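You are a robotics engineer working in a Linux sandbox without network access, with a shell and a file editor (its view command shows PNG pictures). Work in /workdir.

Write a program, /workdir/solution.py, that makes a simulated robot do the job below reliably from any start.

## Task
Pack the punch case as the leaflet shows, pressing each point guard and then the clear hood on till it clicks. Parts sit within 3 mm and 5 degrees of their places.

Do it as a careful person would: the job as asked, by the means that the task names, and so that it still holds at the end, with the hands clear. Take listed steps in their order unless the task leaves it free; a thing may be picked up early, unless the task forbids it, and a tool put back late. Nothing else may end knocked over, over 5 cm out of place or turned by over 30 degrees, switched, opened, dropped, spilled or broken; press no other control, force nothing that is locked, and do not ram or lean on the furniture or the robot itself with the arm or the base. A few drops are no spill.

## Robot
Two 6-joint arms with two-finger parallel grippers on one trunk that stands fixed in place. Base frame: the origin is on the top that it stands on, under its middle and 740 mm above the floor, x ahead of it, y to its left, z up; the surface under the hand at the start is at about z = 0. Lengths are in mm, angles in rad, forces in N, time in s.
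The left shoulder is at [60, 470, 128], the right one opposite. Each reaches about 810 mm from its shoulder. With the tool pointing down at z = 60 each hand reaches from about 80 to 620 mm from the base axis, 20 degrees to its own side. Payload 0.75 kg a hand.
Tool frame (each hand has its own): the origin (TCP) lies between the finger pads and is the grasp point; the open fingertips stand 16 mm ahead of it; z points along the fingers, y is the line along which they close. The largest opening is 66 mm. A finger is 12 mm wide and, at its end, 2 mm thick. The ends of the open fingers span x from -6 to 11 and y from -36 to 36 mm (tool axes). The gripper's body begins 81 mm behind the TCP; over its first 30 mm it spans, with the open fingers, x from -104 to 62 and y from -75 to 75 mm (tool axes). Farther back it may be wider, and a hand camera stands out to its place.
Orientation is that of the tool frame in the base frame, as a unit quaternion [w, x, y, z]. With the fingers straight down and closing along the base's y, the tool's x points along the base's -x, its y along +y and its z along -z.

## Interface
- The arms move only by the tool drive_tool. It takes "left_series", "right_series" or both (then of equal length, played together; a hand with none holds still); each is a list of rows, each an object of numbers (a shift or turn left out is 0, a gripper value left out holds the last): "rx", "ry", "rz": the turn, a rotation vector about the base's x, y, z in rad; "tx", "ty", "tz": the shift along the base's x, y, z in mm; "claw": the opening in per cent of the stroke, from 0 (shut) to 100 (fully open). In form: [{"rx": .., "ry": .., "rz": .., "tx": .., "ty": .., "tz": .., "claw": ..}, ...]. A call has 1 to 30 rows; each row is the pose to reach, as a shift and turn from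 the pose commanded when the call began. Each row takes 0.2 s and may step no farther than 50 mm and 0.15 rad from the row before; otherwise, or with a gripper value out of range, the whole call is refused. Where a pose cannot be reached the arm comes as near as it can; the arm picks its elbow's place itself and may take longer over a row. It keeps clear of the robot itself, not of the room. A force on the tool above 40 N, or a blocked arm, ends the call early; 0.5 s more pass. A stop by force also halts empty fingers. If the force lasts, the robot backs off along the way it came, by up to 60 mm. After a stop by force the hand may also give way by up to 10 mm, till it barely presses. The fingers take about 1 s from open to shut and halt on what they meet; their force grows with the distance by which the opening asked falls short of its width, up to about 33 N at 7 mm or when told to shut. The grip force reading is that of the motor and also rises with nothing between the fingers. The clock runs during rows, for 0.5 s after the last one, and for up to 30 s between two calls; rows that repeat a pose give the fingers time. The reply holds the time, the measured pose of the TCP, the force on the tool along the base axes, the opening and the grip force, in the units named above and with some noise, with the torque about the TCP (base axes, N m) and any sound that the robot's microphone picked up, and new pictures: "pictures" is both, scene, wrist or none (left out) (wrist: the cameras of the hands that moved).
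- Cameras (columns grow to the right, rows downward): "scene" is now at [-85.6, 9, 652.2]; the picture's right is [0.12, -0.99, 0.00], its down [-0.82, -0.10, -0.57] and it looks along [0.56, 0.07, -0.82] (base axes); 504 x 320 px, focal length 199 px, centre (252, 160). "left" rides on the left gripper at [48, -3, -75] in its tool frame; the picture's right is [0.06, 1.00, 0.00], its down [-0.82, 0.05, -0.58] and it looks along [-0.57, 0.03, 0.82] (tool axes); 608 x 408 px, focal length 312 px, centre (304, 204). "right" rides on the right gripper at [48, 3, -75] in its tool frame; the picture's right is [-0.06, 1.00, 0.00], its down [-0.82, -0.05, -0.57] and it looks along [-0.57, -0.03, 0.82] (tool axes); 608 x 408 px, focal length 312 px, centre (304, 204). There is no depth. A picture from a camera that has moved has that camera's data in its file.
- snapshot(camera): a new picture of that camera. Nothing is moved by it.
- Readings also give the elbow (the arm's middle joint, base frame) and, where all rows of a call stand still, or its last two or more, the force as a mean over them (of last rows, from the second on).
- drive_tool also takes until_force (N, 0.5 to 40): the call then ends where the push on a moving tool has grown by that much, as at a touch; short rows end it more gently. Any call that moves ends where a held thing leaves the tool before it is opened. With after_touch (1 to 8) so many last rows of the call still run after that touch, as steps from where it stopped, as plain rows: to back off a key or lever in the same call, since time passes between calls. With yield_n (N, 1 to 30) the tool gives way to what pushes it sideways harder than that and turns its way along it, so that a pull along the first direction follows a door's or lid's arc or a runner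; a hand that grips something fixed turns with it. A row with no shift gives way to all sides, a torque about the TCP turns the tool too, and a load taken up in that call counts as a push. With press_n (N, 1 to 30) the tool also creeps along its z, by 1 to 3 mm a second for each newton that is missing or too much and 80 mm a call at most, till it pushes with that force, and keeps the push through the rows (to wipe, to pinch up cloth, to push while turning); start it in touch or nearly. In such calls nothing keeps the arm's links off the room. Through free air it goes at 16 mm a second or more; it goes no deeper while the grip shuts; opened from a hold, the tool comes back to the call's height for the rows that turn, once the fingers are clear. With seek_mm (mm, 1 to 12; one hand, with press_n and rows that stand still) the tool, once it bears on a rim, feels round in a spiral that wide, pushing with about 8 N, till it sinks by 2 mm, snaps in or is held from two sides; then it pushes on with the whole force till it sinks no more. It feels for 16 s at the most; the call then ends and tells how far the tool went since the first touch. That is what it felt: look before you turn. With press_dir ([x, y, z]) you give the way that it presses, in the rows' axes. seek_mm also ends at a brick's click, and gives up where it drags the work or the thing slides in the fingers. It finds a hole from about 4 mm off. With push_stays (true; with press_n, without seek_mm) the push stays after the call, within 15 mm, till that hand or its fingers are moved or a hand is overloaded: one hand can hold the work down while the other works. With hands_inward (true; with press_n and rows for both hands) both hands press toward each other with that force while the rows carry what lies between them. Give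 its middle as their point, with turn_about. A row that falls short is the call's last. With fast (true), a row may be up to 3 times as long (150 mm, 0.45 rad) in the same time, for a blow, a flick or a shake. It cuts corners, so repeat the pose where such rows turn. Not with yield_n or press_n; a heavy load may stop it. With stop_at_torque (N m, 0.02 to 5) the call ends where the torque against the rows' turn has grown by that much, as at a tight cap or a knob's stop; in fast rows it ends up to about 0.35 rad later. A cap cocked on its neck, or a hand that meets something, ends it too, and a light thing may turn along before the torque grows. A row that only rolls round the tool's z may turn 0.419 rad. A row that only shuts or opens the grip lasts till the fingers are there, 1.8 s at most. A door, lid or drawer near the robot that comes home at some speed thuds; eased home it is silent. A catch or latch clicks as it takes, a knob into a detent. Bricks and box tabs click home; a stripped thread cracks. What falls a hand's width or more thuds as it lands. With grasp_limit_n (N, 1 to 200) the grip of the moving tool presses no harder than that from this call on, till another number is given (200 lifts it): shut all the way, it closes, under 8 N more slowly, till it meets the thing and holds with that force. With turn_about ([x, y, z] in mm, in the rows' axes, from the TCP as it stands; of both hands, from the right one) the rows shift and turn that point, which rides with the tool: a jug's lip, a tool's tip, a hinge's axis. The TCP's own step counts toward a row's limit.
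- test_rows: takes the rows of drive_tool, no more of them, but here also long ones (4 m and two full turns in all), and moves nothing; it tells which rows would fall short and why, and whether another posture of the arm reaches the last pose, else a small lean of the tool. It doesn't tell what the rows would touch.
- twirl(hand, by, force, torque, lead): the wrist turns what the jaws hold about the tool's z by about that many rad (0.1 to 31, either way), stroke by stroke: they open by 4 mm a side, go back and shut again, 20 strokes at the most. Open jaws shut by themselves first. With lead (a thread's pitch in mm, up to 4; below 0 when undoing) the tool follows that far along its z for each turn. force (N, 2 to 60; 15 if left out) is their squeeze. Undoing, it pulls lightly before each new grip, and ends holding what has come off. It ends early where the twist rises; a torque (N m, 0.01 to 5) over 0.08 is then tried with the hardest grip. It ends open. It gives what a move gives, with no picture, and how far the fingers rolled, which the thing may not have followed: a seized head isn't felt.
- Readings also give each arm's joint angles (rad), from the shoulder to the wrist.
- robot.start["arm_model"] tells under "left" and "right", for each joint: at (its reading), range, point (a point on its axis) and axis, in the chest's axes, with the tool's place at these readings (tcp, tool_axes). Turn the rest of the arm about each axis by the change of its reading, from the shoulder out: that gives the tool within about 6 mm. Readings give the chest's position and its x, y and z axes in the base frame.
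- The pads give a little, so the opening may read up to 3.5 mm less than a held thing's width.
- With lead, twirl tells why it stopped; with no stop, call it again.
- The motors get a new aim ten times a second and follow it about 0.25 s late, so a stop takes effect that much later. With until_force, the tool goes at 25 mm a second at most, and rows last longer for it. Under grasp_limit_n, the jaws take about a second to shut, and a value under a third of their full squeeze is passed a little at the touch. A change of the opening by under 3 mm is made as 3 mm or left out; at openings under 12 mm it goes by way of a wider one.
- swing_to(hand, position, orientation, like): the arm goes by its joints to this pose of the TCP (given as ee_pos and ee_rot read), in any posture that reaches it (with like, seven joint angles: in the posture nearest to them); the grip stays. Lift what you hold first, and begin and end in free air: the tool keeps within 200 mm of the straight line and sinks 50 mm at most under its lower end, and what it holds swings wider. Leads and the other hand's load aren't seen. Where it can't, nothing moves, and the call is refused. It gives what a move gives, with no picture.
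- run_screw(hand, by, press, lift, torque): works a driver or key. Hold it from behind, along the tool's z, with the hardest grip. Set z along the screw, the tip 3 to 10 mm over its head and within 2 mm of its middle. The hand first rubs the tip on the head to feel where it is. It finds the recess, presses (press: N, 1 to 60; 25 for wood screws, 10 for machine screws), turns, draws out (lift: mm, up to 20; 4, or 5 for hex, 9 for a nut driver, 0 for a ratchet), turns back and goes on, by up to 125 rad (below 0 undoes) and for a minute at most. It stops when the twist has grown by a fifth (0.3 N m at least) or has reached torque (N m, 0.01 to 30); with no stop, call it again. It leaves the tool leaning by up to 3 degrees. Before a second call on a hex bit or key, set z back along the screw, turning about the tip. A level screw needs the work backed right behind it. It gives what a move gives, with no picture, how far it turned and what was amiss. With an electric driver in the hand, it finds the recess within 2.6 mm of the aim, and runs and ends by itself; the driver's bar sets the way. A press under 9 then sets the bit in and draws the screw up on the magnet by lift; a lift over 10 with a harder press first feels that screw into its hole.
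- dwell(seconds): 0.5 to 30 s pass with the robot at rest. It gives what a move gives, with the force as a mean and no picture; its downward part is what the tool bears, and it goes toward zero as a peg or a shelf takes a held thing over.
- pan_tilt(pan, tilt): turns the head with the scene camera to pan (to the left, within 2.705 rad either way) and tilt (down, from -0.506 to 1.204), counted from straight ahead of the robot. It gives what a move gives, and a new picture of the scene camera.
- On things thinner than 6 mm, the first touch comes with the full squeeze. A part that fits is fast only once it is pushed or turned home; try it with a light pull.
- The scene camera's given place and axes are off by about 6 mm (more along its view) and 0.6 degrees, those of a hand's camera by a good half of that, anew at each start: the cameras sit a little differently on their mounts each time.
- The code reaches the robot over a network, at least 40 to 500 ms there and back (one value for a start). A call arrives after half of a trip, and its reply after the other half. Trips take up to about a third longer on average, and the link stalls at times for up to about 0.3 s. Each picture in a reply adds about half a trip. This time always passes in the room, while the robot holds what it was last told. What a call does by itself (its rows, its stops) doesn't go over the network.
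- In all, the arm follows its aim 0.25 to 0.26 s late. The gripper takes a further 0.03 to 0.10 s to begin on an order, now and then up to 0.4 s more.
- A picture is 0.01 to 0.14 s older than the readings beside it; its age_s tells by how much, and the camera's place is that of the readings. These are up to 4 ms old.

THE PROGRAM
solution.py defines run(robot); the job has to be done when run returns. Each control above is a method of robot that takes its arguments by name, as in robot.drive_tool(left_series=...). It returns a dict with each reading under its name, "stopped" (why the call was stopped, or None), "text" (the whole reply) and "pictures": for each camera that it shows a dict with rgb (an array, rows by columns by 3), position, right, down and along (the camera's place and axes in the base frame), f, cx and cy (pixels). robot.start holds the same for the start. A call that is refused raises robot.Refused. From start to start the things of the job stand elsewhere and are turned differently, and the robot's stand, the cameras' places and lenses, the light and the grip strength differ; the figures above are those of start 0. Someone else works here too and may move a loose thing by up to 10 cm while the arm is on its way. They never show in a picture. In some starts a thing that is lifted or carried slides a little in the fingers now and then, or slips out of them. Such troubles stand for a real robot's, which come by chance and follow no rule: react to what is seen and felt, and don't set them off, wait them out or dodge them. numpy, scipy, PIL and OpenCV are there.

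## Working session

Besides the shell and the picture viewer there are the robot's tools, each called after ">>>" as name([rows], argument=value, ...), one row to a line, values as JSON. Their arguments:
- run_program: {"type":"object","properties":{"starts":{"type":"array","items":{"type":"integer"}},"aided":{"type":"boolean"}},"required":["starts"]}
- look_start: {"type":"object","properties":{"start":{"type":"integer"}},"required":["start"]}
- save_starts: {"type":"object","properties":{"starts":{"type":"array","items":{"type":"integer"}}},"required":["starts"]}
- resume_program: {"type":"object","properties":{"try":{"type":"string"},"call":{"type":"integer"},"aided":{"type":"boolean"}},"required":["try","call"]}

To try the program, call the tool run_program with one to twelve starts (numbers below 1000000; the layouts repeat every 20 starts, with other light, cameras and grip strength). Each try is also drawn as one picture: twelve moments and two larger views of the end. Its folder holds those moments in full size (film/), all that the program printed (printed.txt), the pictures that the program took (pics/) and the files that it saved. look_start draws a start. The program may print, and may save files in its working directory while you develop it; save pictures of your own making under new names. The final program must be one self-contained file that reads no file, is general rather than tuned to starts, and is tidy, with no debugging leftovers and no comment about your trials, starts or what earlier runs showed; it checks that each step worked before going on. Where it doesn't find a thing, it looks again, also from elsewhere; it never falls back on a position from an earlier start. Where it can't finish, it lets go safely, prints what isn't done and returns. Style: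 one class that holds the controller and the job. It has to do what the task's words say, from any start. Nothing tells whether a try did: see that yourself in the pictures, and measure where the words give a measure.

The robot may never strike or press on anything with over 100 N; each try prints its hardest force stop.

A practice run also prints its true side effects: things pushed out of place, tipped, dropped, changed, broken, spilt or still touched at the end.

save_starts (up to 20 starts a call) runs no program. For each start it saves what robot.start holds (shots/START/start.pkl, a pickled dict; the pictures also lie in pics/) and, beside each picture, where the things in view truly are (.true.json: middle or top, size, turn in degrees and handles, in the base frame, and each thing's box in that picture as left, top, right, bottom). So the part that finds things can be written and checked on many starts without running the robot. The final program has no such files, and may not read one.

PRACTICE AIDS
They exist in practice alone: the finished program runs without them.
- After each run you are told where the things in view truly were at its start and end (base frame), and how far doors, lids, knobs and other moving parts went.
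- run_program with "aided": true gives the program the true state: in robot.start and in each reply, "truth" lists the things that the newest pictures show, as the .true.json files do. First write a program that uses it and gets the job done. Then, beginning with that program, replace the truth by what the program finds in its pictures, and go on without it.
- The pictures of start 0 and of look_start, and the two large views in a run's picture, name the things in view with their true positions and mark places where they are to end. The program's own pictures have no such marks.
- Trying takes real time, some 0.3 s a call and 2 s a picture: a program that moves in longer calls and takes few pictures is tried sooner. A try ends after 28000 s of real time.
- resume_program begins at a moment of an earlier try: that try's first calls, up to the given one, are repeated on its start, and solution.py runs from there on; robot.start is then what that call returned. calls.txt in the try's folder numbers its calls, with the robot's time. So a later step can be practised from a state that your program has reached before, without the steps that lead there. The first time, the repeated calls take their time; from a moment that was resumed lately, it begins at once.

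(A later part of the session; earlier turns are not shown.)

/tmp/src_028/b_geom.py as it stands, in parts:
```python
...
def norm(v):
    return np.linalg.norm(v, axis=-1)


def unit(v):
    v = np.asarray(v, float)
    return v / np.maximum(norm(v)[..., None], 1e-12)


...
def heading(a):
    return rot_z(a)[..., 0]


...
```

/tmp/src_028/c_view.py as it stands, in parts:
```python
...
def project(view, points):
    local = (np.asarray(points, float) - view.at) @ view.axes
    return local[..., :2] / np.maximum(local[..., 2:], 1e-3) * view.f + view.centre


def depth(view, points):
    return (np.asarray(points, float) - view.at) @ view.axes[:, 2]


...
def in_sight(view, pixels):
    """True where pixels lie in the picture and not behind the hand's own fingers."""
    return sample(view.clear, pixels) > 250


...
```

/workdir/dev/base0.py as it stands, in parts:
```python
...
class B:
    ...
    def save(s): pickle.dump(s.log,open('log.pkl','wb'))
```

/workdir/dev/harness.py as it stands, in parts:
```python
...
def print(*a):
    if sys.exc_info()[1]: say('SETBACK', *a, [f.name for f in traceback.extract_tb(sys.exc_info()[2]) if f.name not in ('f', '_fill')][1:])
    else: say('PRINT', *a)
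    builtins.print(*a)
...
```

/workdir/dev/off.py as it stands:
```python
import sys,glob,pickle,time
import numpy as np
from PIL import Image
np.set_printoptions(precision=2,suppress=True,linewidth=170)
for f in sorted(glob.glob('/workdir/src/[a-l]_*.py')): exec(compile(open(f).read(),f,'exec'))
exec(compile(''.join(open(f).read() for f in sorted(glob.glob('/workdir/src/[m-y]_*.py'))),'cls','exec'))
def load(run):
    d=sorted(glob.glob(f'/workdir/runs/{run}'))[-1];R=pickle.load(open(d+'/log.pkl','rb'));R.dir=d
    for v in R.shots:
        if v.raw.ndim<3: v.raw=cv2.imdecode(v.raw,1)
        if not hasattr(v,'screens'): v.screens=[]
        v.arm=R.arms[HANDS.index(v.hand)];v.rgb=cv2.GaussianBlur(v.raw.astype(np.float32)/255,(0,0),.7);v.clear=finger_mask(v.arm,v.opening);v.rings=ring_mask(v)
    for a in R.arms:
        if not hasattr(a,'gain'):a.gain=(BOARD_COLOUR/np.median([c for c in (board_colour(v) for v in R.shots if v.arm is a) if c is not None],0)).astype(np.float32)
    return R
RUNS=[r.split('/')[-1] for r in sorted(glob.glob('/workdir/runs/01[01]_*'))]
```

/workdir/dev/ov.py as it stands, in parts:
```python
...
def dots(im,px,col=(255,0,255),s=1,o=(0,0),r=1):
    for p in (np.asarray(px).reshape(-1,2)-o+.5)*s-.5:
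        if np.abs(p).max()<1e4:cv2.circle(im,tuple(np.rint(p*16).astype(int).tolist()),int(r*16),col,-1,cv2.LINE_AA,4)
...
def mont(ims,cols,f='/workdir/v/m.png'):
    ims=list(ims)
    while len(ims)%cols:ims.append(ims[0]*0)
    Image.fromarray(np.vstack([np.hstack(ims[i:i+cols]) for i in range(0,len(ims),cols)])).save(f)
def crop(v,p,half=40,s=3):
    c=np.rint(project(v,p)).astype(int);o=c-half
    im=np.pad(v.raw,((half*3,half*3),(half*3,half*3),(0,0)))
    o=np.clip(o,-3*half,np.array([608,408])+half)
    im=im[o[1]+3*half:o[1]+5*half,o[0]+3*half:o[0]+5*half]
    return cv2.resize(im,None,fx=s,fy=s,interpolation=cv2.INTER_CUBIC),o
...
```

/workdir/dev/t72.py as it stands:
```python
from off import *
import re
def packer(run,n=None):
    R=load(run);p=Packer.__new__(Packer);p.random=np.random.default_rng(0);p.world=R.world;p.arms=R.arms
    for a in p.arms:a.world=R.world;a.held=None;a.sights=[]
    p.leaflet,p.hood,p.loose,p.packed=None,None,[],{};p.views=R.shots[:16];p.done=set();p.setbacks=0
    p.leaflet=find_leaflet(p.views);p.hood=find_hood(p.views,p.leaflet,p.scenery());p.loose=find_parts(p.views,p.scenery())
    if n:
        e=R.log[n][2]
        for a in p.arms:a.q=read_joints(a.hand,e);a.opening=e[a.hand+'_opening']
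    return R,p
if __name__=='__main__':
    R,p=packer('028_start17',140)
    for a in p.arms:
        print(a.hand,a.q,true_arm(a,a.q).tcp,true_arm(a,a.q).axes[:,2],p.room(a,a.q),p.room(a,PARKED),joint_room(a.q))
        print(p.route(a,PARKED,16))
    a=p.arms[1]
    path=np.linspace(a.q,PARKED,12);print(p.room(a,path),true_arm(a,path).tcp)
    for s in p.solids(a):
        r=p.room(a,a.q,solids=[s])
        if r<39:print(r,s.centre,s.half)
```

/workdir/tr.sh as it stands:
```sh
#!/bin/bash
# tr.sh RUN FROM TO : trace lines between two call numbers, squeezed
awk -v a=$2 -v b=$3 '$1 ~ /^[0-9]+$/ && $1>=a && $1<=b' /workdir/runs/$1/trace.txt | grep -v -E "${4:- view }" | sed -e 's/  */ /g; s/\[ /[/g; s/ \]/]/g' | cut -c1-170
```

```bash
cd /workdir && cat src/e_colour.py src/g_find.py
```

```text
# ---------------------------------------------------------------- colours

RED, YELLOW, GREEN, WHITE, MILKY = range(5)
BOARD_COLOUR = np.array([0.33, 0.44, 0.56])
# Sums of red, green and blue that are greater inside a thing of each colour than round it.
TINTS = np.array([[1, -1, 0], [0.5, 0.5, -1], [-0.9, 1.8, -0.9], [0, 0, 0], [0, 0, 1]], np.float32)


def board_colour(view):
    """The board's colour in a picture; None if too little of it shows."""
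    points = np.stack(grid(np.r_[-100:-45:9, 50:145:12], np.arange(-280, 285, 12.0), [BOARD_TOP]), -1)
    rgb = sample(view.rgb, project(view, points))[visible(view, points)]
    rgb = rgb[rgb[:, 2] > 1.08 * rgb[:, 0]]
    return np.median(rgb, 0) if len(rgb) > 25 else None


def balanced(view, pixels):
    return sample(view.rgb, pixels) * view.arm.gain


def shares(rgb):
    """How surely each of these balanced colours is red, yellow or gold, green, white, and milky."""
    r, g, b = np.moveaxis(rgb, -1, 0)
    most = np.maximum(np.maximum(r, g), b)
    u, v = (r - g) / (most + 0.05), (g - b) / (most + 0.05)
    red = np.minimum((u - 0.12) / 0.25, (0.35 - v) / 0.15)
    yellow = np.minimum((v - 0.2) / 0.15, (u + 0.25) / 0.1)
    green = np.minimum((-u - 0.24) / 0.15, (v - 0.08) / 0.15)
    white = np.minimum(np.minimum((0.15 - np.abs(v + 0.04)) / 0.06, (0.16 - np.abs(u + 0.05)) / 0.05), (most - 0.2) / 0.1)
    milky = np.minimum(np.minimum((r / (b + 0.01) - 0.6) / 0.04, (-v - 0.02) / 0.04), (b - 0.45) / 0.12)
    return np.clip(np.stack([red, yellow, green, white, milky], -1), 0, 1)


# ---------------------------------------------------------------- finding things

def views_of(point, views, blockers, count):
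    """The nearest few pictures that show this point."""
    views = [view for view in views if visible(view, point[None], blockers)[0]]
    return sorted(views, key=lambda view: norm(view.at - point))[:count]


def freshness(ways, point, views):
    """How far each of these directions from a point is from those of the pictures, up to a limit."""
    return np.min([np.full(len(ways), 0.8)] + [angle(ways, view.at - point) for view in views], 0)


def summits(height, least, size):
    """Indices of the local highs of a map, the highest first."""
    tops = np.argwhere((height >= cv2.dilate(height, np.ones((size, size)))) & (height > least))
    return tops[np.argsort(-height[tuple(tops.T)])]


def find_leaflet(views):
    """The leaflet, by its lower edge and its sides."""
    def poses(x, y, yaw):
        axes = rot_z(yaw * DEG) @ rot_y(30 * DEG)
        return np.c_[x, y, 0 * x + 2] + LEAFLET.size[2] * axes[..., 2], axes

    x, y, yaw = grid(np.arange(150, 290, 2.5), [0.0], np.arange(-12, 12.1, 1))
    best = likeness(LEAFLET, *poses(x, y, yaw), views).argmax()
    along, x, yaw = grid(np.arange(-130, 131, 2.5), x[best] + np.array([-2, 0, 2]), yaw[best] + np.array([-0.7, 0, 0.7]))
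    centres, axes = poses(x - along * np.sin(yaw * DEG), along, yaw)
    best = likeness(LEAFLET, centres, axes, views).argmax()
    leaflet = new_thing(LEAFLET, centres[best], axes[best])
    return fit_pose(leaflet, views, spread_of([0.2, 0.2, 2], [4, 4, 0.5]), (4, 3, 2), FIXTURES)


def hood_near(centre, yaw, lying, views, blockers):
    """The hood, standing or on its side, near this pose; or None. Which way it opens is left open."""
    near, half = views_of(centre + 12 * UP, views, blockers, 8), HOOD.size[0 if lying else 2]

    def poses(centre, yaw, way, shift, turned):
        centres = centre * [1, 1, 0] + shift[:, None] * rot_z(yaw)[:, way]
        centres[:, 2] = ground(centres, [BOARD]) + half
        axes = rot_z(yaw + turned) @ rot_y(lying * np.pi / 2)
        corners = centres[:, None] + HOOD.edges[0, ::6] @ back(axes)
        free = np.min([gap_to(solid, corners).min(-1) for solid in off_floor(blockers)], 0) > -4
        return centres, axes, likeness(HOOD, centres, axes, near) * free

    found = []
    for reach, far, step, swing in ((30, 30, 1.5, 6), (8, 120, 1.5, 3), (6, 8, 1, 3)) if near else ():
        along = np.arange(-far, far + 0.1, step)
        shift, turned = np.meshgrid(np.arange(-reach, reach + 0.1, step), np.linspace(-swing, swing, 17) * DEG)
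        scores = poses(centre, yaw, 0, shift.ravel(), turned.ravel())[2].reshape(shift.shape)
        for i, j in [(8, shift.shape[1] // 2), *summits(np.float32(scores), 0.05, 5)[:2]]:
            centres, axes, likely = poses(centre + shift[i, j] * heading(yaw), yaw + turned[i, j], 1, along, 0 * along)
            hood = new_thing(HOOD, centres[likely.argmax()], axes[0])
            fit_pose(hood, views, spread_of([0.3, 0.3, 2], [3, 3, 0.5]), (3, 2, 1.5, 1.5), blockers)
            hood.support += likeness(HOOD, hood.centre[None], hood.axes[None], near)[0]
            found.append(hood)
        found.sort(key=lambda hood: -hood.support)
        centre, yaw = found[0].centre, lengthwise(found[0])
    return found[0] if found and found[0].support > 0.58 else None


def find_hood(views, leaflet, blockers):
    """The hood, as a milky block with edges; or None."""
    step = 3.0
    x, y = np.arange(-360, 330, step), np.arange(-500, 501, step)
    around = np.stack(grid(*[np.arange(-42, 43) * step] * 2), -1).reshape(85, 85, 2)
    yaws, found = np.arange(-90, 90, 2) * DEG, []
    for lying in (False, True):
        half = HOOD.size[::-1] if lying else HOOD.size
        points = np.stack(grid(x, y, [2 * half[2] + 6]), -1).reshape(len(x), len(y), 3)
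        votes = np.array([shares(balanced(view, project(view, points)))[..., MILKY] for view in views])
        seen = np.array([in_sight(view, project(view, points)) for view in views])
        milky = (((votes * seen).sum(0) / (seen.sum(0) + 0.7)) ** 2).astype(np.float32)
        milky[(points - leaflet.centre) @ leaflet.axes[:, 0] > -25] = 0.3
        matches = []
        for yaw in yaws:
            beyond = (np.abs(around @ rot_z(yaw)[:2, :2]) - half[:2]).max(-1)
            inside, border = beyond < 0, (beyond > 3) & (beyond < 18)
            pattern = inside / inside.sum() - 0.7 * border / border.sum()
            matches.append(cv2.matchTemplate(milky, pattern.astype(np.float32), cv2.TM_CCORR))
        for i, j in summits(np.max(matches, 0), 0.1, 11)[:2]:
            centre, yaw = np.array([x[i + 42], y[j + 42], half[2]]), yaws[np.array(matches)[:, i, j].argmax()]
            found.append(hood_near(centre, yaw, lying, views, blockers))
    return max(filter(None, found), key=lambda hood: hood.support, default=None)


def closed_side(hood, views, blockers):
    """Positive if the z of a hood that lies on its side points to its closed side.

    Seen through the open side, the board's blue is dulled by one wall and not by two.
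    """
    points, votes = np.stack(grid(np.arange(-106, 147, 2.5), np.arange(-286, 287, 2.5), [BOARD_TOP]), -1), 0.0
    points = points[(ground(points) == BOARD_TOP) & (gap_to(solids_of(hood)[0], points) < 70)]
    for view in views:
        seen = points[visible(view, points, blockers)]
        blue, beyond = balanced(view, project(view, seen)) @ [-1, 0, 1], seen + 3 * unit(seen - view.at)

        def behind(at, half):
            return hides(box(hood.centre + at * (HOOD.half - 1) * hood.axes[:, 2], half, hood.axes), view.at, beyond)

        rims = [behind(way, HOOD.size * [1, 1, 0] + 3.5) for way in (-1, 1)]
        bare, walled = ~behind(0, HOOD.size + 4), behind(0, HOOD.size - [0, 4, 4]) & ~rims[0] & ~rims[1]
        for way, far_rim in zip((1, -1), rims):
            side = behind(way, HOOD.size - [4.5, 4.5, 40]) & ~far_rim
            if min(side.sum(), bare.sum(), walled.sum()) > 25:
                clearer = (np.median(blue[side]) - np.median(blue[walled])) / max(np.median(blue[bare]), 0.05)
                votes -= way * np.clip(clearer - 0.02, -0.04, 0.04) * min(side.sum(), 200)
    return votes


def rest_poses(kind, spot, tilt):
    """Poses in which a part may rest at this tilt, with its first piece near the spot."""
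    yaws = np.arange(0, 1 if tilt == 0 else 180 if tilt == 90 and kind not in PUNCHES else 360, 15) * DEG
    dx, dy, yaw = grid(*[np.arange(-15, 15.1, 3) if kind is CANISTER else np.arange(-7.5, 7.6, 2.5)] * 2, yaws)
    axes = rot_z(yaw) @ rot_y(tilt * DEG)
    centres = np.c_[spot[0] + dx, spot[1] + dy, 0 * dx] - kind.pieces[0][2] * axes[..., 2] * [1, 1, 0]
    below = centres - (0 < tilt < 90) * kind.half * axes[..., 2]
    floor = ground(below, [BOARD] if kind in PUNCHES and tilt == 0 else FIXTURES)
    centres[:, 2] = floor + kind.half * np.cos(tilt * DEG) + kind.radius * np.sin(tilt * DEG)
    return centres, axes


def can_rest(kind, centres, axes, solids):
    """False for poses in which a part would cut into a solid, or lean on nothing."""
    along, points = skin_of(kind)[:, 2], centres[:, None] + skin_of(kind) @ back(axes)
    in_rack = (gap_to(RACK, centres - kind.half * axes[..., 2]) < 0) & (axes[:, 2, 2] > 0.95) & (kind in PUNCHES)
    gaps = np.min([gap_to(solid, points) + 99 * (in_rack[:, None] & (solid is RACK)) for solid in solids], 0)
    rise = axes[:, 2, 2:]
    held_up = np.where(along * rise >= 0, gaps, 99).min(1) < 4
    return (gaps.min(1) > -4) & (held_up | (np.abs(rise[:, 0]) > 0.97) | (np.abs(rise[:, 0]) < 0.2))


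def identify(spot, options, views, solids):
    """The part, of these kinds at these tilts, that best explains the pictures near a spot; or None."""
    views, tries = views_of(spot, views, solids, 6), []
    near = [solid for solid in solids if gap_to(solid, spot) < 90 or solid is TABLE]
    for kind, tilt in options if views else ():
        centres, axes = rest_poses(kind, spot, tilt)
        able = can_rest(kind, centres, axes, near)
        if not able.any():
            continue
        centres, axes, flat = centres[able], axes[able], tilt in (0, 90)
        scores = likeness(kind, centres, axes, views[:4])
        other_way = scores * (axes[:, :, 2] @ axes[scores.argmax(), :, 2] < 0.5)
        for some in (scores, other_way):
            if some.max() > max(0.15, 0.7 * scores.max()):
                part = new_thing(kind, centres[some.argmax()], axes[some.argmax()])
                fit_pose(part, views, spread_of([0.4, 0.4, 10], [4, 4, 0.7]) if flat else spread_of(12, 4), (4, 2.5, 1.5, 1), solids)
                if can_rest(kind, part.centre[None], part.axes[None], near)[0]:
                    part.support -= 0.06 * (not flat)
                    tries.append(part)
    return max((part for part in tries if part.support > 0.35), key=lambda part: part.support, default=None)


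def rests(kinds, *tilts):
    return [(kind, tilt) for kind in kinds for tilt in tilts]


# What to look for in each colour at each height over the ground, and at which tilts it may rest.
LAYERS = [(RED, 9, rests(GUARDS[:1], 0, 50, 90)), (GREEN, 11, rests(GUARDS[2:], 0, 50, 90)),
          (YELLOW, 55, rests(PUNCHES, 0)), (YELLOW, 10, rests(GUARDS[1:2], 0, 50, 90) + rests(PUNCHES, 90)),
          (WHITE, 20, rests([CANISTER], 0, 60, 90))]


def paint_out(views, thing):
    """Copies of the pictures in which a part's own pixels no longer count."""
    copies = [Bag(**{**vars(view), "clear": view.clear.copy()}) for view in views]
    for view in copies:
        if depth(view, thing.centre) > 60:
            points = outline(thing.kind, thing.centre, thing.axes, view.at)[0]
            cv2.fillConvexPoly(view.clear, cv2.convexHull(np.int32(np.rint(project(view, points)))), 0)
    return copies


def spots_of(colour, height, views, blockers):
    """The places at this height over the ground on whose colour the pictures agree."""
    x, y = np.arange(-300, 240, 3.0), np.arange(-460, 461, 3.0)
    points = np.stack(grid(x, y, [height]), -1)
    points[:, 2] += ground(points, [BOARD] if height > 50 else FIXTURES)
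    votes = np.array([shares(balanced(view, project(view, points)))[:, colour] for view in views])
    some = (votes > 0.5).any(0)
    gaps = np.min([gap_to(solid, points[some]) for solid in blockers if solid is not RACK], 0)
    some[some] = gaps > (7 if colour == WHITE else 3)
    if colour == WHITE:
        some &= votes.sum(0) > 0.4 * sum(in_sight(view, project(view, points)) for view in views)
    seen = np.array([visible(view, points[some], blockers) for view in views])
    agree = np.zeros(len(points), np.float32)
    agree[some] = (votes[:, some] * seen).sum(0) / (seen.sum(0) + 0.4)
    agree = agree.reshape(len(x), len(y))
    agree = cv2.GaussianBlur(agree, (0, 0), 2.0 if colour == WHITE else 0.9) - 0.5 * cv2.GaussianBlur(agree, (0, 0), 7)
    return [points[i * len(y) + j] for i, j in summits(agree, 0.27, 5)[:14]]


def find_parts(views, solids):
    """The parts that the pictures show among the solids that are known."""
    def taken(point, things):
        return any(gap_to(solid, point) < 3 for thing in things for solid in solids_of(thing))

    sure, doubtful = [], []
    for colour, height, options in LAYERS:
        blockers = solids + [solid for thing in sure for solid in solids_of(thing)]
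        for spot in spots_of(colour, height, views, blockers):
            part = None if taken(spot, sure) else identify(spot, options, views, blockers)
            if part:
                (sure if part.support > 0.65 else doubtful).append(part)
    found = []
    for part in sorted(sure + doubtful, key=lambda part: -part.support * part.sought ** 0.2):
        support, blockers = part.support, solids + [solid for thing in found for solid in solids_of(thing)]
        fit_pose(part, views_of(part.centre, views, solids, 6), spread_of(0.3, 0.3), (1,), blockers)
        part.support = min(support, part.support)
        least = 0.6 if gap_to(BLOCK, part.centre) < 13 else 0.5 if part.kind is CANISTER else 0.38
        if part.support > least and not taken(part.centre, found):
            found.append(part)
            views = paint_out(views, part)
    return found


def held_part(part, tool, views, blockers):
    """The pose of a part between the fingers: where it is thought to be, unless it has clearly slid or swung."""
    kind, pivot = part.kind, tool.tcp + tool.axes @ [PAD_MIDDLE, 0, 10]
    open_views = [Bag(**{**vars(views[0]), "clear": views[0].arm.lens.clear}), *views[1:]]

    def score(centres, axes):
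        return evidence(kind, centres, axes, open_views)[0] / 32 + cover(kind, centres, axes, open_views)

    def fitted(centre, axes, slack):
        spread = spread_of([0.7, 2 * slack, 0.7], [0.7 * slack, 0.5, 0.7 * slack], tool.axes)
        return fit_pose(new_thing(kind, centre, axes), views, spread, (3, 2, 1.5, 1)[slack == 1:], blockers)

    aside, down, swing = grid(np.arange(-14, 14.1, 2), np.arange(-10, kind.half + 6, 2), np.arange(-40, 41, 5) * DEG)
    level = unit(cross(tool.axes[:, 1], UP))
    shifts = aside[:, None] * level + down[:, None] * cross(tool.axes[:, 1], level)
    swings = turn(swing[:, None] * tool.axes[:, 1])
    centres = pivot + apply(swings, part.centre - pivot + shifts)
    k = (score(centres, swings @ part.axes) - 0.004 * norm(shifts) - 0.1 * np.abs(swing)).argmax()
    poses = [fitted(part.centre, part.axes, 1), fitted(part.centre, part.axes, 3), fitted(centres[k], swings[k] @ part.axes, 3)]
    scores = score(np.array([pose.centre for pose in poses]), np.array([pose.axes for pose in poses]))
    scores += np.array([pose.support * pose.sought for pose in poses]) / (poses[0].sought + 20)
    best = poses[(scores - np.array([0, 0.2, 0.35]) / len(views) ** 1.5).argmax()]
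    return part if best is poses[0] and len(views) == 1 else best


def held_hood(hood, tool, view):
    """The pose of the hood between the fingers, from where its upper edges show against them."""
    (side, along), down = grid((-1, 1), np.arange(-6, 7)), np.arange(-8, 26)
    top, up = hood.centre + HOOD.half * hood.axes[:, 2], hood.axes[:, 2]
    middle = tool.tcp + tool.axes[:, 2] * ((top - down[:, None] * up - tool.tcp) @ up / (tool.axes[:, 2] @ up))[:, None]
    edges = middle[:, None] + np.c_[side * HOOD.size[0], along] @ hood.axes[:, :2].T
    dulled, bare = (sample(view.rgb, project(view, edges + way * up)).mean(-1) + 0.04 for way in (-1.2, 1.2))
    slid = down[np.log(dulled / bare).mean(1).argmax()]
    return new_thing(HOOD, hood.centre - slid * (abs(slid) > 1) * up, hood.axes)
```

```bash
cd /workdir && ./tr.sh 030_start22 236 300 ' view ' | head -70; ./tr.sh 030_start33 262 300 ' view |settle|hold' | head -40
```

```text
236 TEXT heard: snap
236 tip [0.69 87.57 93.56] [6.6, -8.4, 17.4] lag [-1. 31. 13. 2. 7. -0.]
237 tip [0.28 88.18 94.11] [-3.0, 6.3, -6.0] lag [-1. -4. -6. 1. 3. -0.]
240 IN 6 True [0.3 0.62 -0.28] tilt 0.1 sup 0.90/60
240 === slot 7
242 inspected red guard [-37.89 -306.49 7.35] [-0.82 -0.57 -0.] 0.90 [0. 1.] [0. 2.16]
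242 MOVE red guard right w14 lean 180 wd 23 ('via', array([-170., -120., 7.]), array([0.71, 0.71, 0.]))
246 settle 0.73 [1.06 -0.27 1.94]
249 STOPPED stopped in row 4 (right hand): the force on the tool passed its limit at 40 N (the readings are from after the stop); the commanded pose is now the measured o
249 SETBACK setback: stopped in row 4 (right hand): the force on the tool passed its limit at 40 N (the readings are from after the stop); the commanded pose is now the m
250 grip 76.9 -> 65.9 0.2
251 grip 44.5 -> 42.9 0.0
280 IN 7 False [0. 0. 0.] tilt 0.0 sup 0.00/0
280 IN 8 False [0. 0. 0.] tilt 0.0 sup 0.00/0
280 IN 9 False [0. 0. 0.] tilt 0.0 sup 0.00/0
280 IN 10 False [0. 0. 0.] tilt 0.0 sup 0.00/0
280 IN 11 False [0. 0. 0.] tilt 0.0 sup 0.00/0
280 IN 12 False [-0.26 0.12 -0.41] tilt 0.2 sup 0.31/17
280 stock leaflet [258. 86. 136.] [0.5 0. 0.9] 0.85
280 stock hood [106. -13. 53.] [0. 0. 1.] 0.59
280 stock yellow guard [-85. 62. 21.] [-0.5 0.9 0.] 0.95
280 stock green guard [72. -265. 23.] [0. -0. 1.] 0.92
280 stock red guard [-38. -306. 8.] [0.8 0.6 0.] 0.93
280 stock yellow guard [66. -212. 21.] [-0.4 0.9 0.] 0.94
280 stock canister [139. -187. 36.] [-0. 0. 1.] 0.84
280 stock green guard [54. -71. 24.] [0. 0. 1.] 0.82
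280 === slot 7
283 inspected red guard [-38.04 -306.45 7.22] [-0.82 -0.57 -0.] 0.90 [-0.07 0.96] [2.66 1.48]
283 MOVE red guard None
283 MOVE red guard None
283 MOVE red guard None
283 MOVE red guard None
286 inspected green guard [71.97 -264.64 22.99] [0. 0. 1.] 0.86 [0. -0.04] [0. 15.81]
290 settle 0.57 [0.54 0.65 -0.49]
292 settle 0.84 [-0.5 0.45 -0.52]
293 grip 0 -> 18.3 33.2
294 grip 0 -> 18.3 32.9
295 hold n1 False d [0. 0. 0.] turn [0. 0. 0.] sup 0.86/128 open 18.3
297 hold n1 False d [0. 0. 0.] turn [0. 0. 0.] sup 0.86/128 open 18.3
299 hold n1 False d [0. 0. 0.] turn [0. 0. 0.] sup 0.86/128 open 18.3
262 tip [-0.76 89.65 94.46] [-0.8, 4.8, -4.3] lag [1. -3. -6. -2. -0. 1.]
265 IN 6 True [-0.13 0.22 -0.21] tilt 0.2 sup 0.86/59
265 === slot 7
269 inspected red guard [-129.96 99.45 7.01] [0.9 -0.44 -0.] 0.80 [-0. 0.] [1.96 0.]
269 MOVE red guard None
269 MOVE red guard None
269 MOVE red guard None
269 MOVE red guard None
270 still yellow guard False 1 0.11/32
270 SETBACK setback: the yellow guard is not where it was ['advance', 'fill', 'make_room', 'inspect']
271 grip 77.1 -> 66.1 0.0
272 grip 77.1 -> 66.1 0.1
300 IN 7 False [0. 0. 0.] tilt 0.0 sup 0.00/0
300 IN 8 False [0. 0. 0.] tilt 0.0 sup 0.00/0
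300 IN 9 False [0. 0. 0.] tilt 0.0 sup 0.00/0
300 IN 10 False [0. 0. 0.] tilt 0.0 sup 0.00/0
300 IN 11 False [0. 0. 0.] tilt 0.0 sup 0.00/0
300 IN 12 False [0.17 -0.17 5.87] tilt 0.1 sup 0.36/37
300 stock leaflet [267. 4. 135.] [0.5 -0. 0.9] 0.82
300 stock hood [105. -1. 52.] [-0. -0. 1.] 1.05
300 stock yellow guard [-63. -65. 21.] [0.1 1. -0.] 0.94
300 stock yellow guard [66. -174. 21.] [0.1 1. -0.] 0.93
300 stock green guard [64. -266. 24.] [-0. 0. 1.] 0.88
300 stock red guard [-130. 99. 8.] [-0.9 0.4 0.] 0.88
300 stock canister [-10. -142. 36.] [0. -0. 1.] 0.81
300 stock green guard [163. -113. 12.] [0. -0. 1.] 0.71
300 === slot 7
```

```bash
cd /workdir && grep -E "^---|guard|canister|large|hood|foot" truth.txt | awk '/^---/{printf "\n%s: ", $2; next} /foot/{gsub(/[\[\],]/,""); fx=$3; fy=$4; printf "foot(%d,%d) ", fx, fy; next} {gsub(/[\[\],]/,""); n=$1 substr($3,1,1); x=$4-fx; y=$5-fy; z=$6; if (z<12 || $13>5 && $13<85) printf "| %s (%d,%d,%d) yaw%d t%d ", n, x,y,z,$11,$13}'
```

```text
0: foot(290,10) | redg (-136,-48,7) yaw150 t90 | silicac (173,-113,20) yaw-157 t61 | yellowg (-128,-152,8) yaw-9 t90 
1: foot(190,10) | redg (-97,-352,7) yaw-101 t90 
2: foot(290,10) | redg (-38,-307,7) yaw-55 t90 
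3: foot(290,60) | greeng (122,-307,10) yaw1 t90 | silicac (173,-136,20) yaw108 t61 | yellowg (-82,-299,8) yaw0 t90 | yellowg (168,24,8) yaw-67 t90 
4: foot(190,10) | redg (-138,-126,7) yaw93 t90 
5: foot(290,10) | greeng (47,-308,10) yaw174 t90 | largep (-18,335,10) yaw178 t90 | silicac (173,-205,20) yaw23 t61 | yellowg (-136,-49,8) yaw-37 t90 
6: foot(190,-40) | yellowg (-133,-90,8) yaw-136 t90 
7: foot(290,10) | largep (27,336,10) yaw-179 t90 | redg (-135,44,7) yaw-165 t90 | yellowg (179,-123,8) yaw8 t90 
8: foot(290,10) | largep (-21,331,10) yaw-178 t90 | redg (-128,-153,7) yaw44 t90 
9: foot(190,10) 
10: foot(290,-40) | largep (-40,332,10) yaw-1 t90 | yellowg (-131,-186,8) yaw-109 t90 
11: foot(290,10) | greeng (166,-292,10) yaw-113 t90 | largep (-23,341,10) yaw-180 t90 | redg (-133,-277,7) yaw-148 t90 
12: foot(190,-40) | redg (-151,-234,7) yaw-31 t90 | redg (-129,-164,7) yaw91 t90 | yellowg (-135,-75,8) yaw55 t90 
13: foot(190,10) | redg (-130,99,7) yaw-116 t90 
14: foot(290,10) | largep (75,332,10) yaw2 t90 | redg (-137,-263,7) yaw-179 t90 
15: foot(340,10) 
16: foot(290,-40) | redg (-143,-63,7) yaw71 t90 | yellowg (-126,55,8) yaw150 t90 
17: foot(290,-40) 
18: foot(290,10) | largep (76,332,10) yaw179 t90 | yellowg (166,-38,8) yaw-168 t90 
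19: foot(340,-40) | yellowg (-143,-269,8) yaw15 t90 
```

```bash
cd /workdir && cat dev/ov.py dev/t67.py && awk '/^--- 3$/,/^--- 4$/' truth.txt | grep guard && cat > dev/t80.py <<'E'
from t72 import *
from ov import *
R=load('030_start33')
c=(np.array([0,0,70.])-R.world.origin)@R.world.axes
rows=[]
for k,v in enumerate(R.shots):
    px=project(v,c[None])[0]
    if depth(v,c)>60 and 60<px[0]<548 and 50<px[1]<300: rows.append((norm(v.at-c),k,v.n,px))
rows.sort(key=lambda r:r[0]);print([(round(r[0]),r[1],r[2]) for r in rows[:20]])
ims=[]
for d,k,n,px in rows[:12:2]:
    v=R.shots[k];im=np.ascontiguousarray(v.raw.copy())
    for z,r,x in ((0,50,0),(55,50,0),(110,50,0),(200,36,-14)):
        P=(np.array([x,0,z])+r*heading(np.arange(40)*np.pi/20)-R.world.origin)@R.world.axes
        for p,dd in zip(project(v,P),depth(v,P)):
            if dd>20 and abs(p).max()<2000: cv2.circle(im,tuple(np.int32(p)),1,(255,0,0),-1)
    ims.append(im)
while len(ims)<6: ims.append(ims[0]*0)
Image.fromarray(np.vstack([np.hstack(ims[:3]),np.hstack(ims[3:6])])).save('/workdir/v/m.png')
E
cd dev && python3 t80.py
```

```text
from off import *
def draw(im,v,P,col=(255,0,255),closed=False,s=1,o=(0,0)):
    P=np.asarray(P,float)
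    if closed:P=np.vstack([P,P[:1]])
    for a,b in zip(P[:-1],P[1:]):
        Q=a+(b-a)*np.linspace(0,1,3)[:,None]
        if (depth(v,Q)<10).any():continue
        px=(project(v,Q)-o+.5)*s-.5
        if np.abs(px).max()<1e4:cv2.polylines(im,[np.rint(px*16).astype(np.int32)],False,col,1,cv2.LINE_AA,4)
def dots(im,px,col=(255,0,255),s=1,o=(0,0),r=1):
    for p in (np.asarray(px).reshape(-1,2)-o+.5)*s-.5:
        if np.abs(p).max()<1e4:cv2.circle(im,tuple(np.rint(p*16).astype(int).tolist()),int(r*16),col,-1,cv2.LINE_AA,4)
def circ(c,r,n=24):return np.array(c)+r*heading(np.arange(n+1)*2*np.pi/n)
def mont(ims,cols,f='/workdir/v/m.png'):
    ims=list(ims)
    while len(ims)%cols:ims.append(ims[0]*0)
    Image.fromarray(np.vstack([np.hstack(ims[i:i+cols]) for i in range(0,len(ims),cols)])).save(f)
def crop(v,p,half=40,s=3):
    c=np.rint(project(v,p)).astype(int);o=c-half
    im=np.pad(v.raw,((half*3,half*3),(half*3,half*3),(0,0)))
    o=np.clip(o,-3*half,np.array([608,408])+half)
    im=im[o[1]+3*half:o[1]+5*half,o[0]+3*half:o[0]+5*half]
    return cv2.resize(im,None,fx=s,fy=s,interpolation=cv2.INTER_CUBIC),o
def label(im,t):
    im=np.ascontiguousarray(im);cv2.putText(im,str(t),(3,13),0,.45,(0,0,0),3);cv2.putText(im,str(t),(3,13),0,.45,(255,255,255),1);return im
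from ov import *
R=load(sys.argv[1]); ns=eval(sys.argv[2])
ims=[label(v.raw.copy(),'%d %s'%(v.n,v.hand)) for v in R.shots if v.n in ns]
mont(ims,2)
   green point guard      [412.0, -247.0, 10.0] [20.0, 20.0, 23.0] yaw 1.0 tilt 90 [-1.0, 21.0] 
   green point guard      [431.0, -132.0, 24.0] [20.0, 20.0, 23.0] yaw 48.0 tilt 0 [12.0, 35.0] 
   red point guard        [212.0, 12.0, 19.0] [14.0, 14.0, 23.0] yaw -177.0 tilt 90 [11.0, 27.0] 
   red point guard        [235.0, -29.0, 19.0] [14.0, 14.0, 23.0] yaw -124.0 tilt 90 [9.0, 28.0] 
   yellow point guard     [208.0, -239.0, 8.0] [17.0, 17.0, 23.0] yaw 0.0 tilt 90 [0.0, 17.0] 
   yellow point guard     [458.0, 84.0, 8.0] [17.0, 17.0, 23.0] yaw -67.0 tilt 90 [-3.0, 20.0] 
[(191, 281, 742), (205, 409, 1085), (206, 377, 999), (209, 237, 643), (212, 216, 589), (235, 88, 270), (236, 7, 15), (255, 191, 524), (265, 360, 949), (266, 111, 312), (266, 449, 1168), (273, 96, 285), (278, 279, 739), (279, 263, 712), (281, 462, 1207), (285, 446, 1163), (286, 388, 1030), (287, 152, 438), (289, 335, 893), (291, 106, 303)]
```

View /workdir/v/m.png

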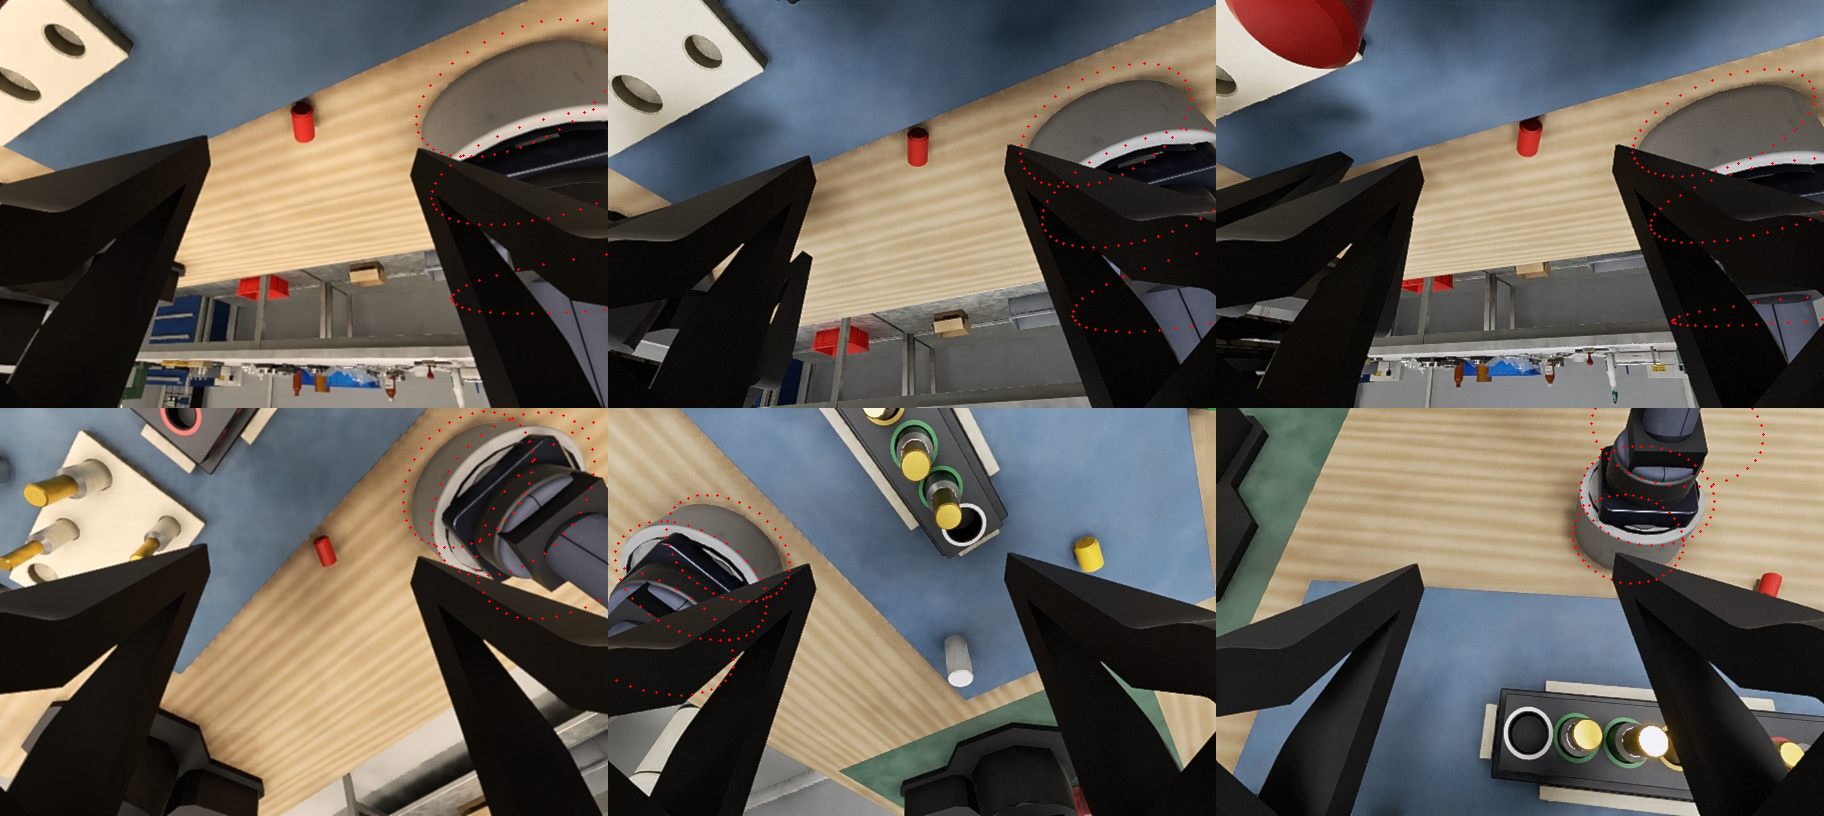

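```bash
cd /workdir && cat > dev/t81.py <<'E'
from t72 import *
from ov import *
R=load('030_start33')
c=(np.array([0,0,120.])-R.world.origin)@R.world.axes
rows=[]
for k,v in enumerate(R.shots):
    P=(np.array([[0,0,z] for z in (20,70,120,170)])-R.world.origin)@R.world.axes
    P=np.vstack([P+40*v.axes[:,0],P-40*v.axes[:,0]])
    ok=(in_sight(v,project(v,P))&(depth(v,P)>50)).mean()
    if ok>0.85: rows.append((abs(unit(v.at-c)[2]),k,v.n,round(norm(v.at-c)),np.degrees(np.arctan2(*(v.at-c)[1::-1])).round()))
rows.sort(key=lambda r:r[0]);print([(round(r[0],2),)+r[1:] for r in rows[:30]])
ims=[]
for d,k,n,*_ in rows[:6]:
    v=R.shots[k];im,o=crop(v,c,110,3);im=np.ascontiguousarray(im)
    for z,r,x in ((0,46,0),(50,46,0),(75,44,0),(100,34,0),(125,34,0),(150,34,0),(200,34,0)):
        P=(np.array([x,0,z])+r*heading(np.arange(40)*np.pi/20)-R.world.origin)@R.world.axes
        dots(im,project(v,P),(255,0,0),3,o)
    ims.append(im)
mont(ims,3)
E
cd dev && python3 t81.py
```

```text
[(np.float64(0.0), 95, 284, 521, np.float64(44.0)), (np.float64(0.02), 410, 1087, 288, np.float64(75.0)), (np.float64(0.03), 106, 303, 288, np.float64(75.0)), (np.float64(0.03), 312, 833, 288, np.float64(72.0)), (np.float64(0.05), 172, 494, 352, np.float64(14.0)), (np.float64(0.05), 376, 998, 291, np.float64(73.0)), (np.float64(0.06), 275, 731, 562, np.float64(-52.0)), (np.float64(0.06), 530, 1384, 595, np.float64(-46.0)), (np.float64(0.06), 194, 530, 294, np.float64(73.0)), (np.float64(0.06), 58, 176, 498, np.float64(57.0)), (np.float64(0.08), 534, 1392, 292, np.float64(71.0)), (np.float64(0.09), 430, 1140, 347, np.float64(7.0)), (np.float64(0.11), 152, 438, 288, np.float64(71.0)), (np.float64(0.11), 365, 959, 299, np.float64(74.0)), (np.float64(0.12), 162, 467, 306, np.float64(72.0)), (np.float64(0.13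), 119, 340, 298, np.float64(72.0)), (np.float64(0.15), 133, 382, 349, np.float64(-42.0)), (np.float64(0.15), 292, 777, 298, np.float64(75.0)), (np.float64(0.15), 302, 806, 297, np.float64(71.0)), (np.float64(0.15), 398, 1057, 301, np.float64(73.0)), (np.float64(0.17), 227, 617, 300, np.float64(75.0)), (np.float64(0.17), 324, 867, 301, np.float64(72.0)), (np.float64(0.17), 335, 893, 294, np.float64(75.0)), (np.float64(0.17), 189, 521, 469, np.float64(-44.0)), (np.float64(0.18), 361, 950, 335, np.float64(-59.0)), (np.float64(0.19), 83, 265, 342, np.float64(19.0)), (np.float64(0.19), 421, 1116, 302, np.float64(71.0)), (np.float64(0.19), 462, 1207, 287, np.float64(74.0)), (np.float64(0.22), 267, 718, 424, np.float64(47.0)), (np.float64(0.5), 104, 298, 279, np.float64(2.0))]
```

View /workdir/v/m.png

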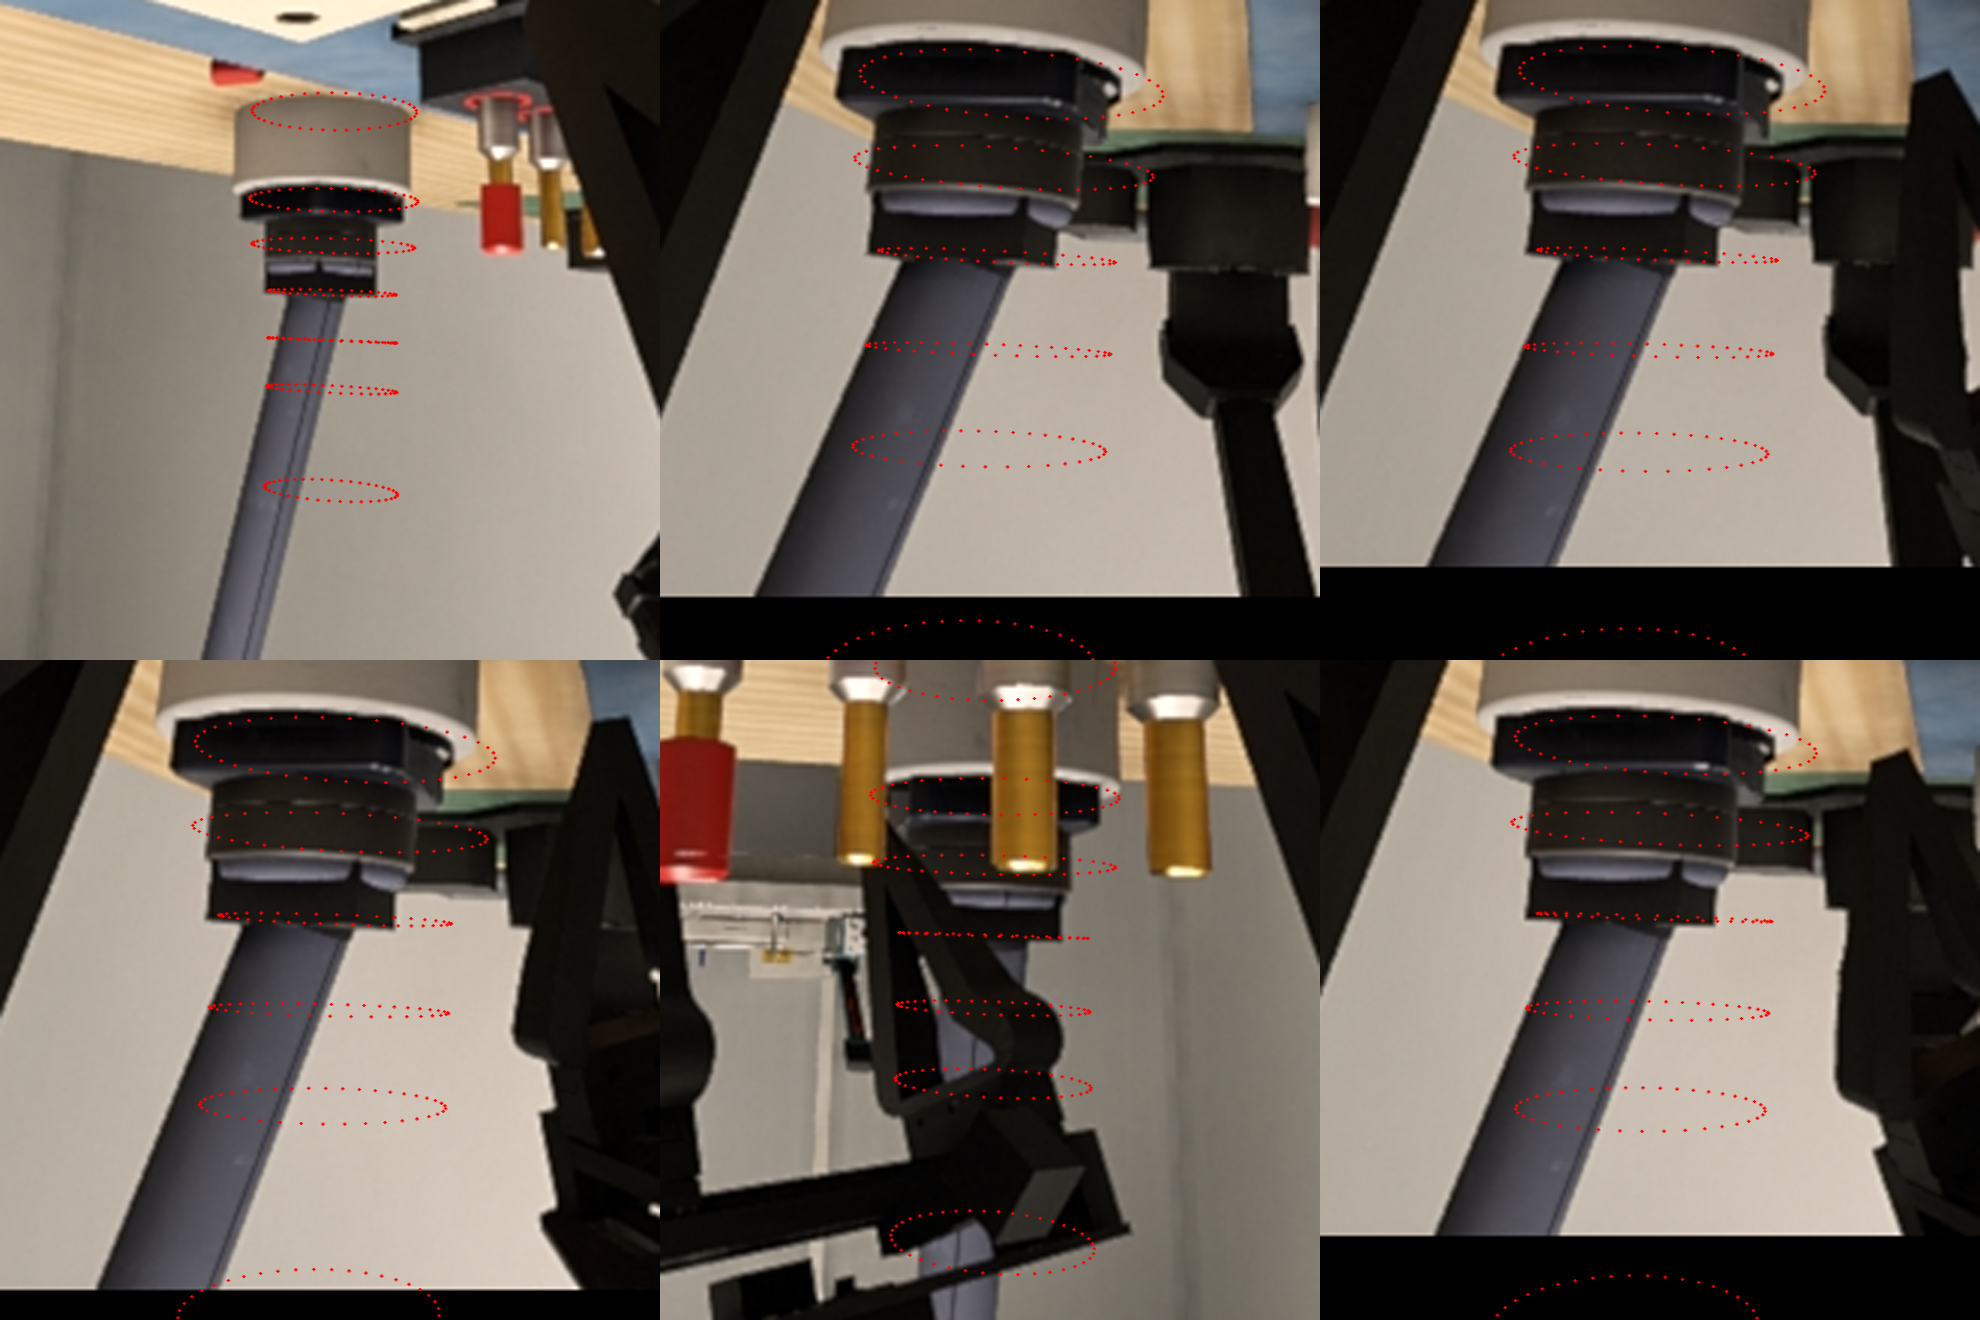

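```bash
cd /workdir && cat > dev/t82.py <<'E'
import pickle,glob,sys
from off import *
for d in sorted(glob.glob('/workdir/runs/030_*')):
    R=pickle.load(open(d+'/log.pkl','rb'))
    print(d[-12:],R.world.origin.round(1),'yaw %.2f'%np.degrees(np.arctan2(R.world.axes[1,0],R.world.axes[0,0])),R.arms[0].fit[9:12].round(1),R.arms[1].fit[9:12].round(1), 'corr',(R.world.origin-(R.arms[0].fit[9:12]+R.arms[1].fit[9:12])/2).round(1))
E
cd dev && python3 t82.py
```

```text
/030_start20 [299.9  11.1  -0. ] yaw -0.11 [13.5  4.8 -0.8] [10.9  1.6  0.2] corr [287.7   7.9   0.3]
/030_start21 [191.4  12.1   0. ] yaw 0.09 [4.1 1.4 0.7] [-2.6  2.3 -0.8] corr [190.7  10.2   0.1]
/030_start22 [290.4   8.4  -0. ] yaw 0.34 [ 5.3 -6.3  0.4] [ 3.4 -4.   1.1] corr [286.1  13.6  -0.7]
/030_start23 [291.   66.9   0. ] yaw 0.05 [ 5.7  6.8 -0.3] [ 0.7  6.3 -0.1] corr [287.8  60.3   0.2]
/030_start25 [296.6  10.8  -0. ] yaw 0.42 [ 2.5 -3.1 -0.6] [10.  -1.7  0.3] corr [290.4  13.1   0.2]
/030_start27 [294.8  -2.6   0. ] yaw -0.48 [ 10.6 -12.5   0.3] [  4.1 -10.6  -0.2] corr [287.4   8.9  -0.1]
/030_start28 [298.1  10.8  -0. ] yaw -0.49 [18.2  2.1 -0.4] [ 8.5 -0.9  0.2] corr [284.7  10.2   0.1]
/030_start29 [191.7  14.8  -0. ] yaw -0.10 [5.7 0.3 0.4] [2.1 5.2 0.2] corr [187.8  12.1  -0.3]
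/030_start31 [286.1   4.3   0. ] yaw -0.80 [-8.9 -6.  -1.1] [-12.   -2.7  -0.5] corr [296.6   8.7   0.8]
/030_start32 [180.5 -35.3  -0. ] yaw 0.70 [-11.4   1.    0.2] [-9.3  2.9  0. ] corr [190.8 -37.3  -0.1]
/030_start33 [180.6   8.9  -0. ] yaw -0.33 [-7.6  2.2  0.2] [-10.    0.1  -0.9] corr [189.3   7.7   0.4]
/030_start37 [287.5 -45.4  -0. ] yaw -0.10 [-8.4 -6.4 -0.2] [-14.8  -8.   -0.4] corr [299.1 -38.3   0.3]
```

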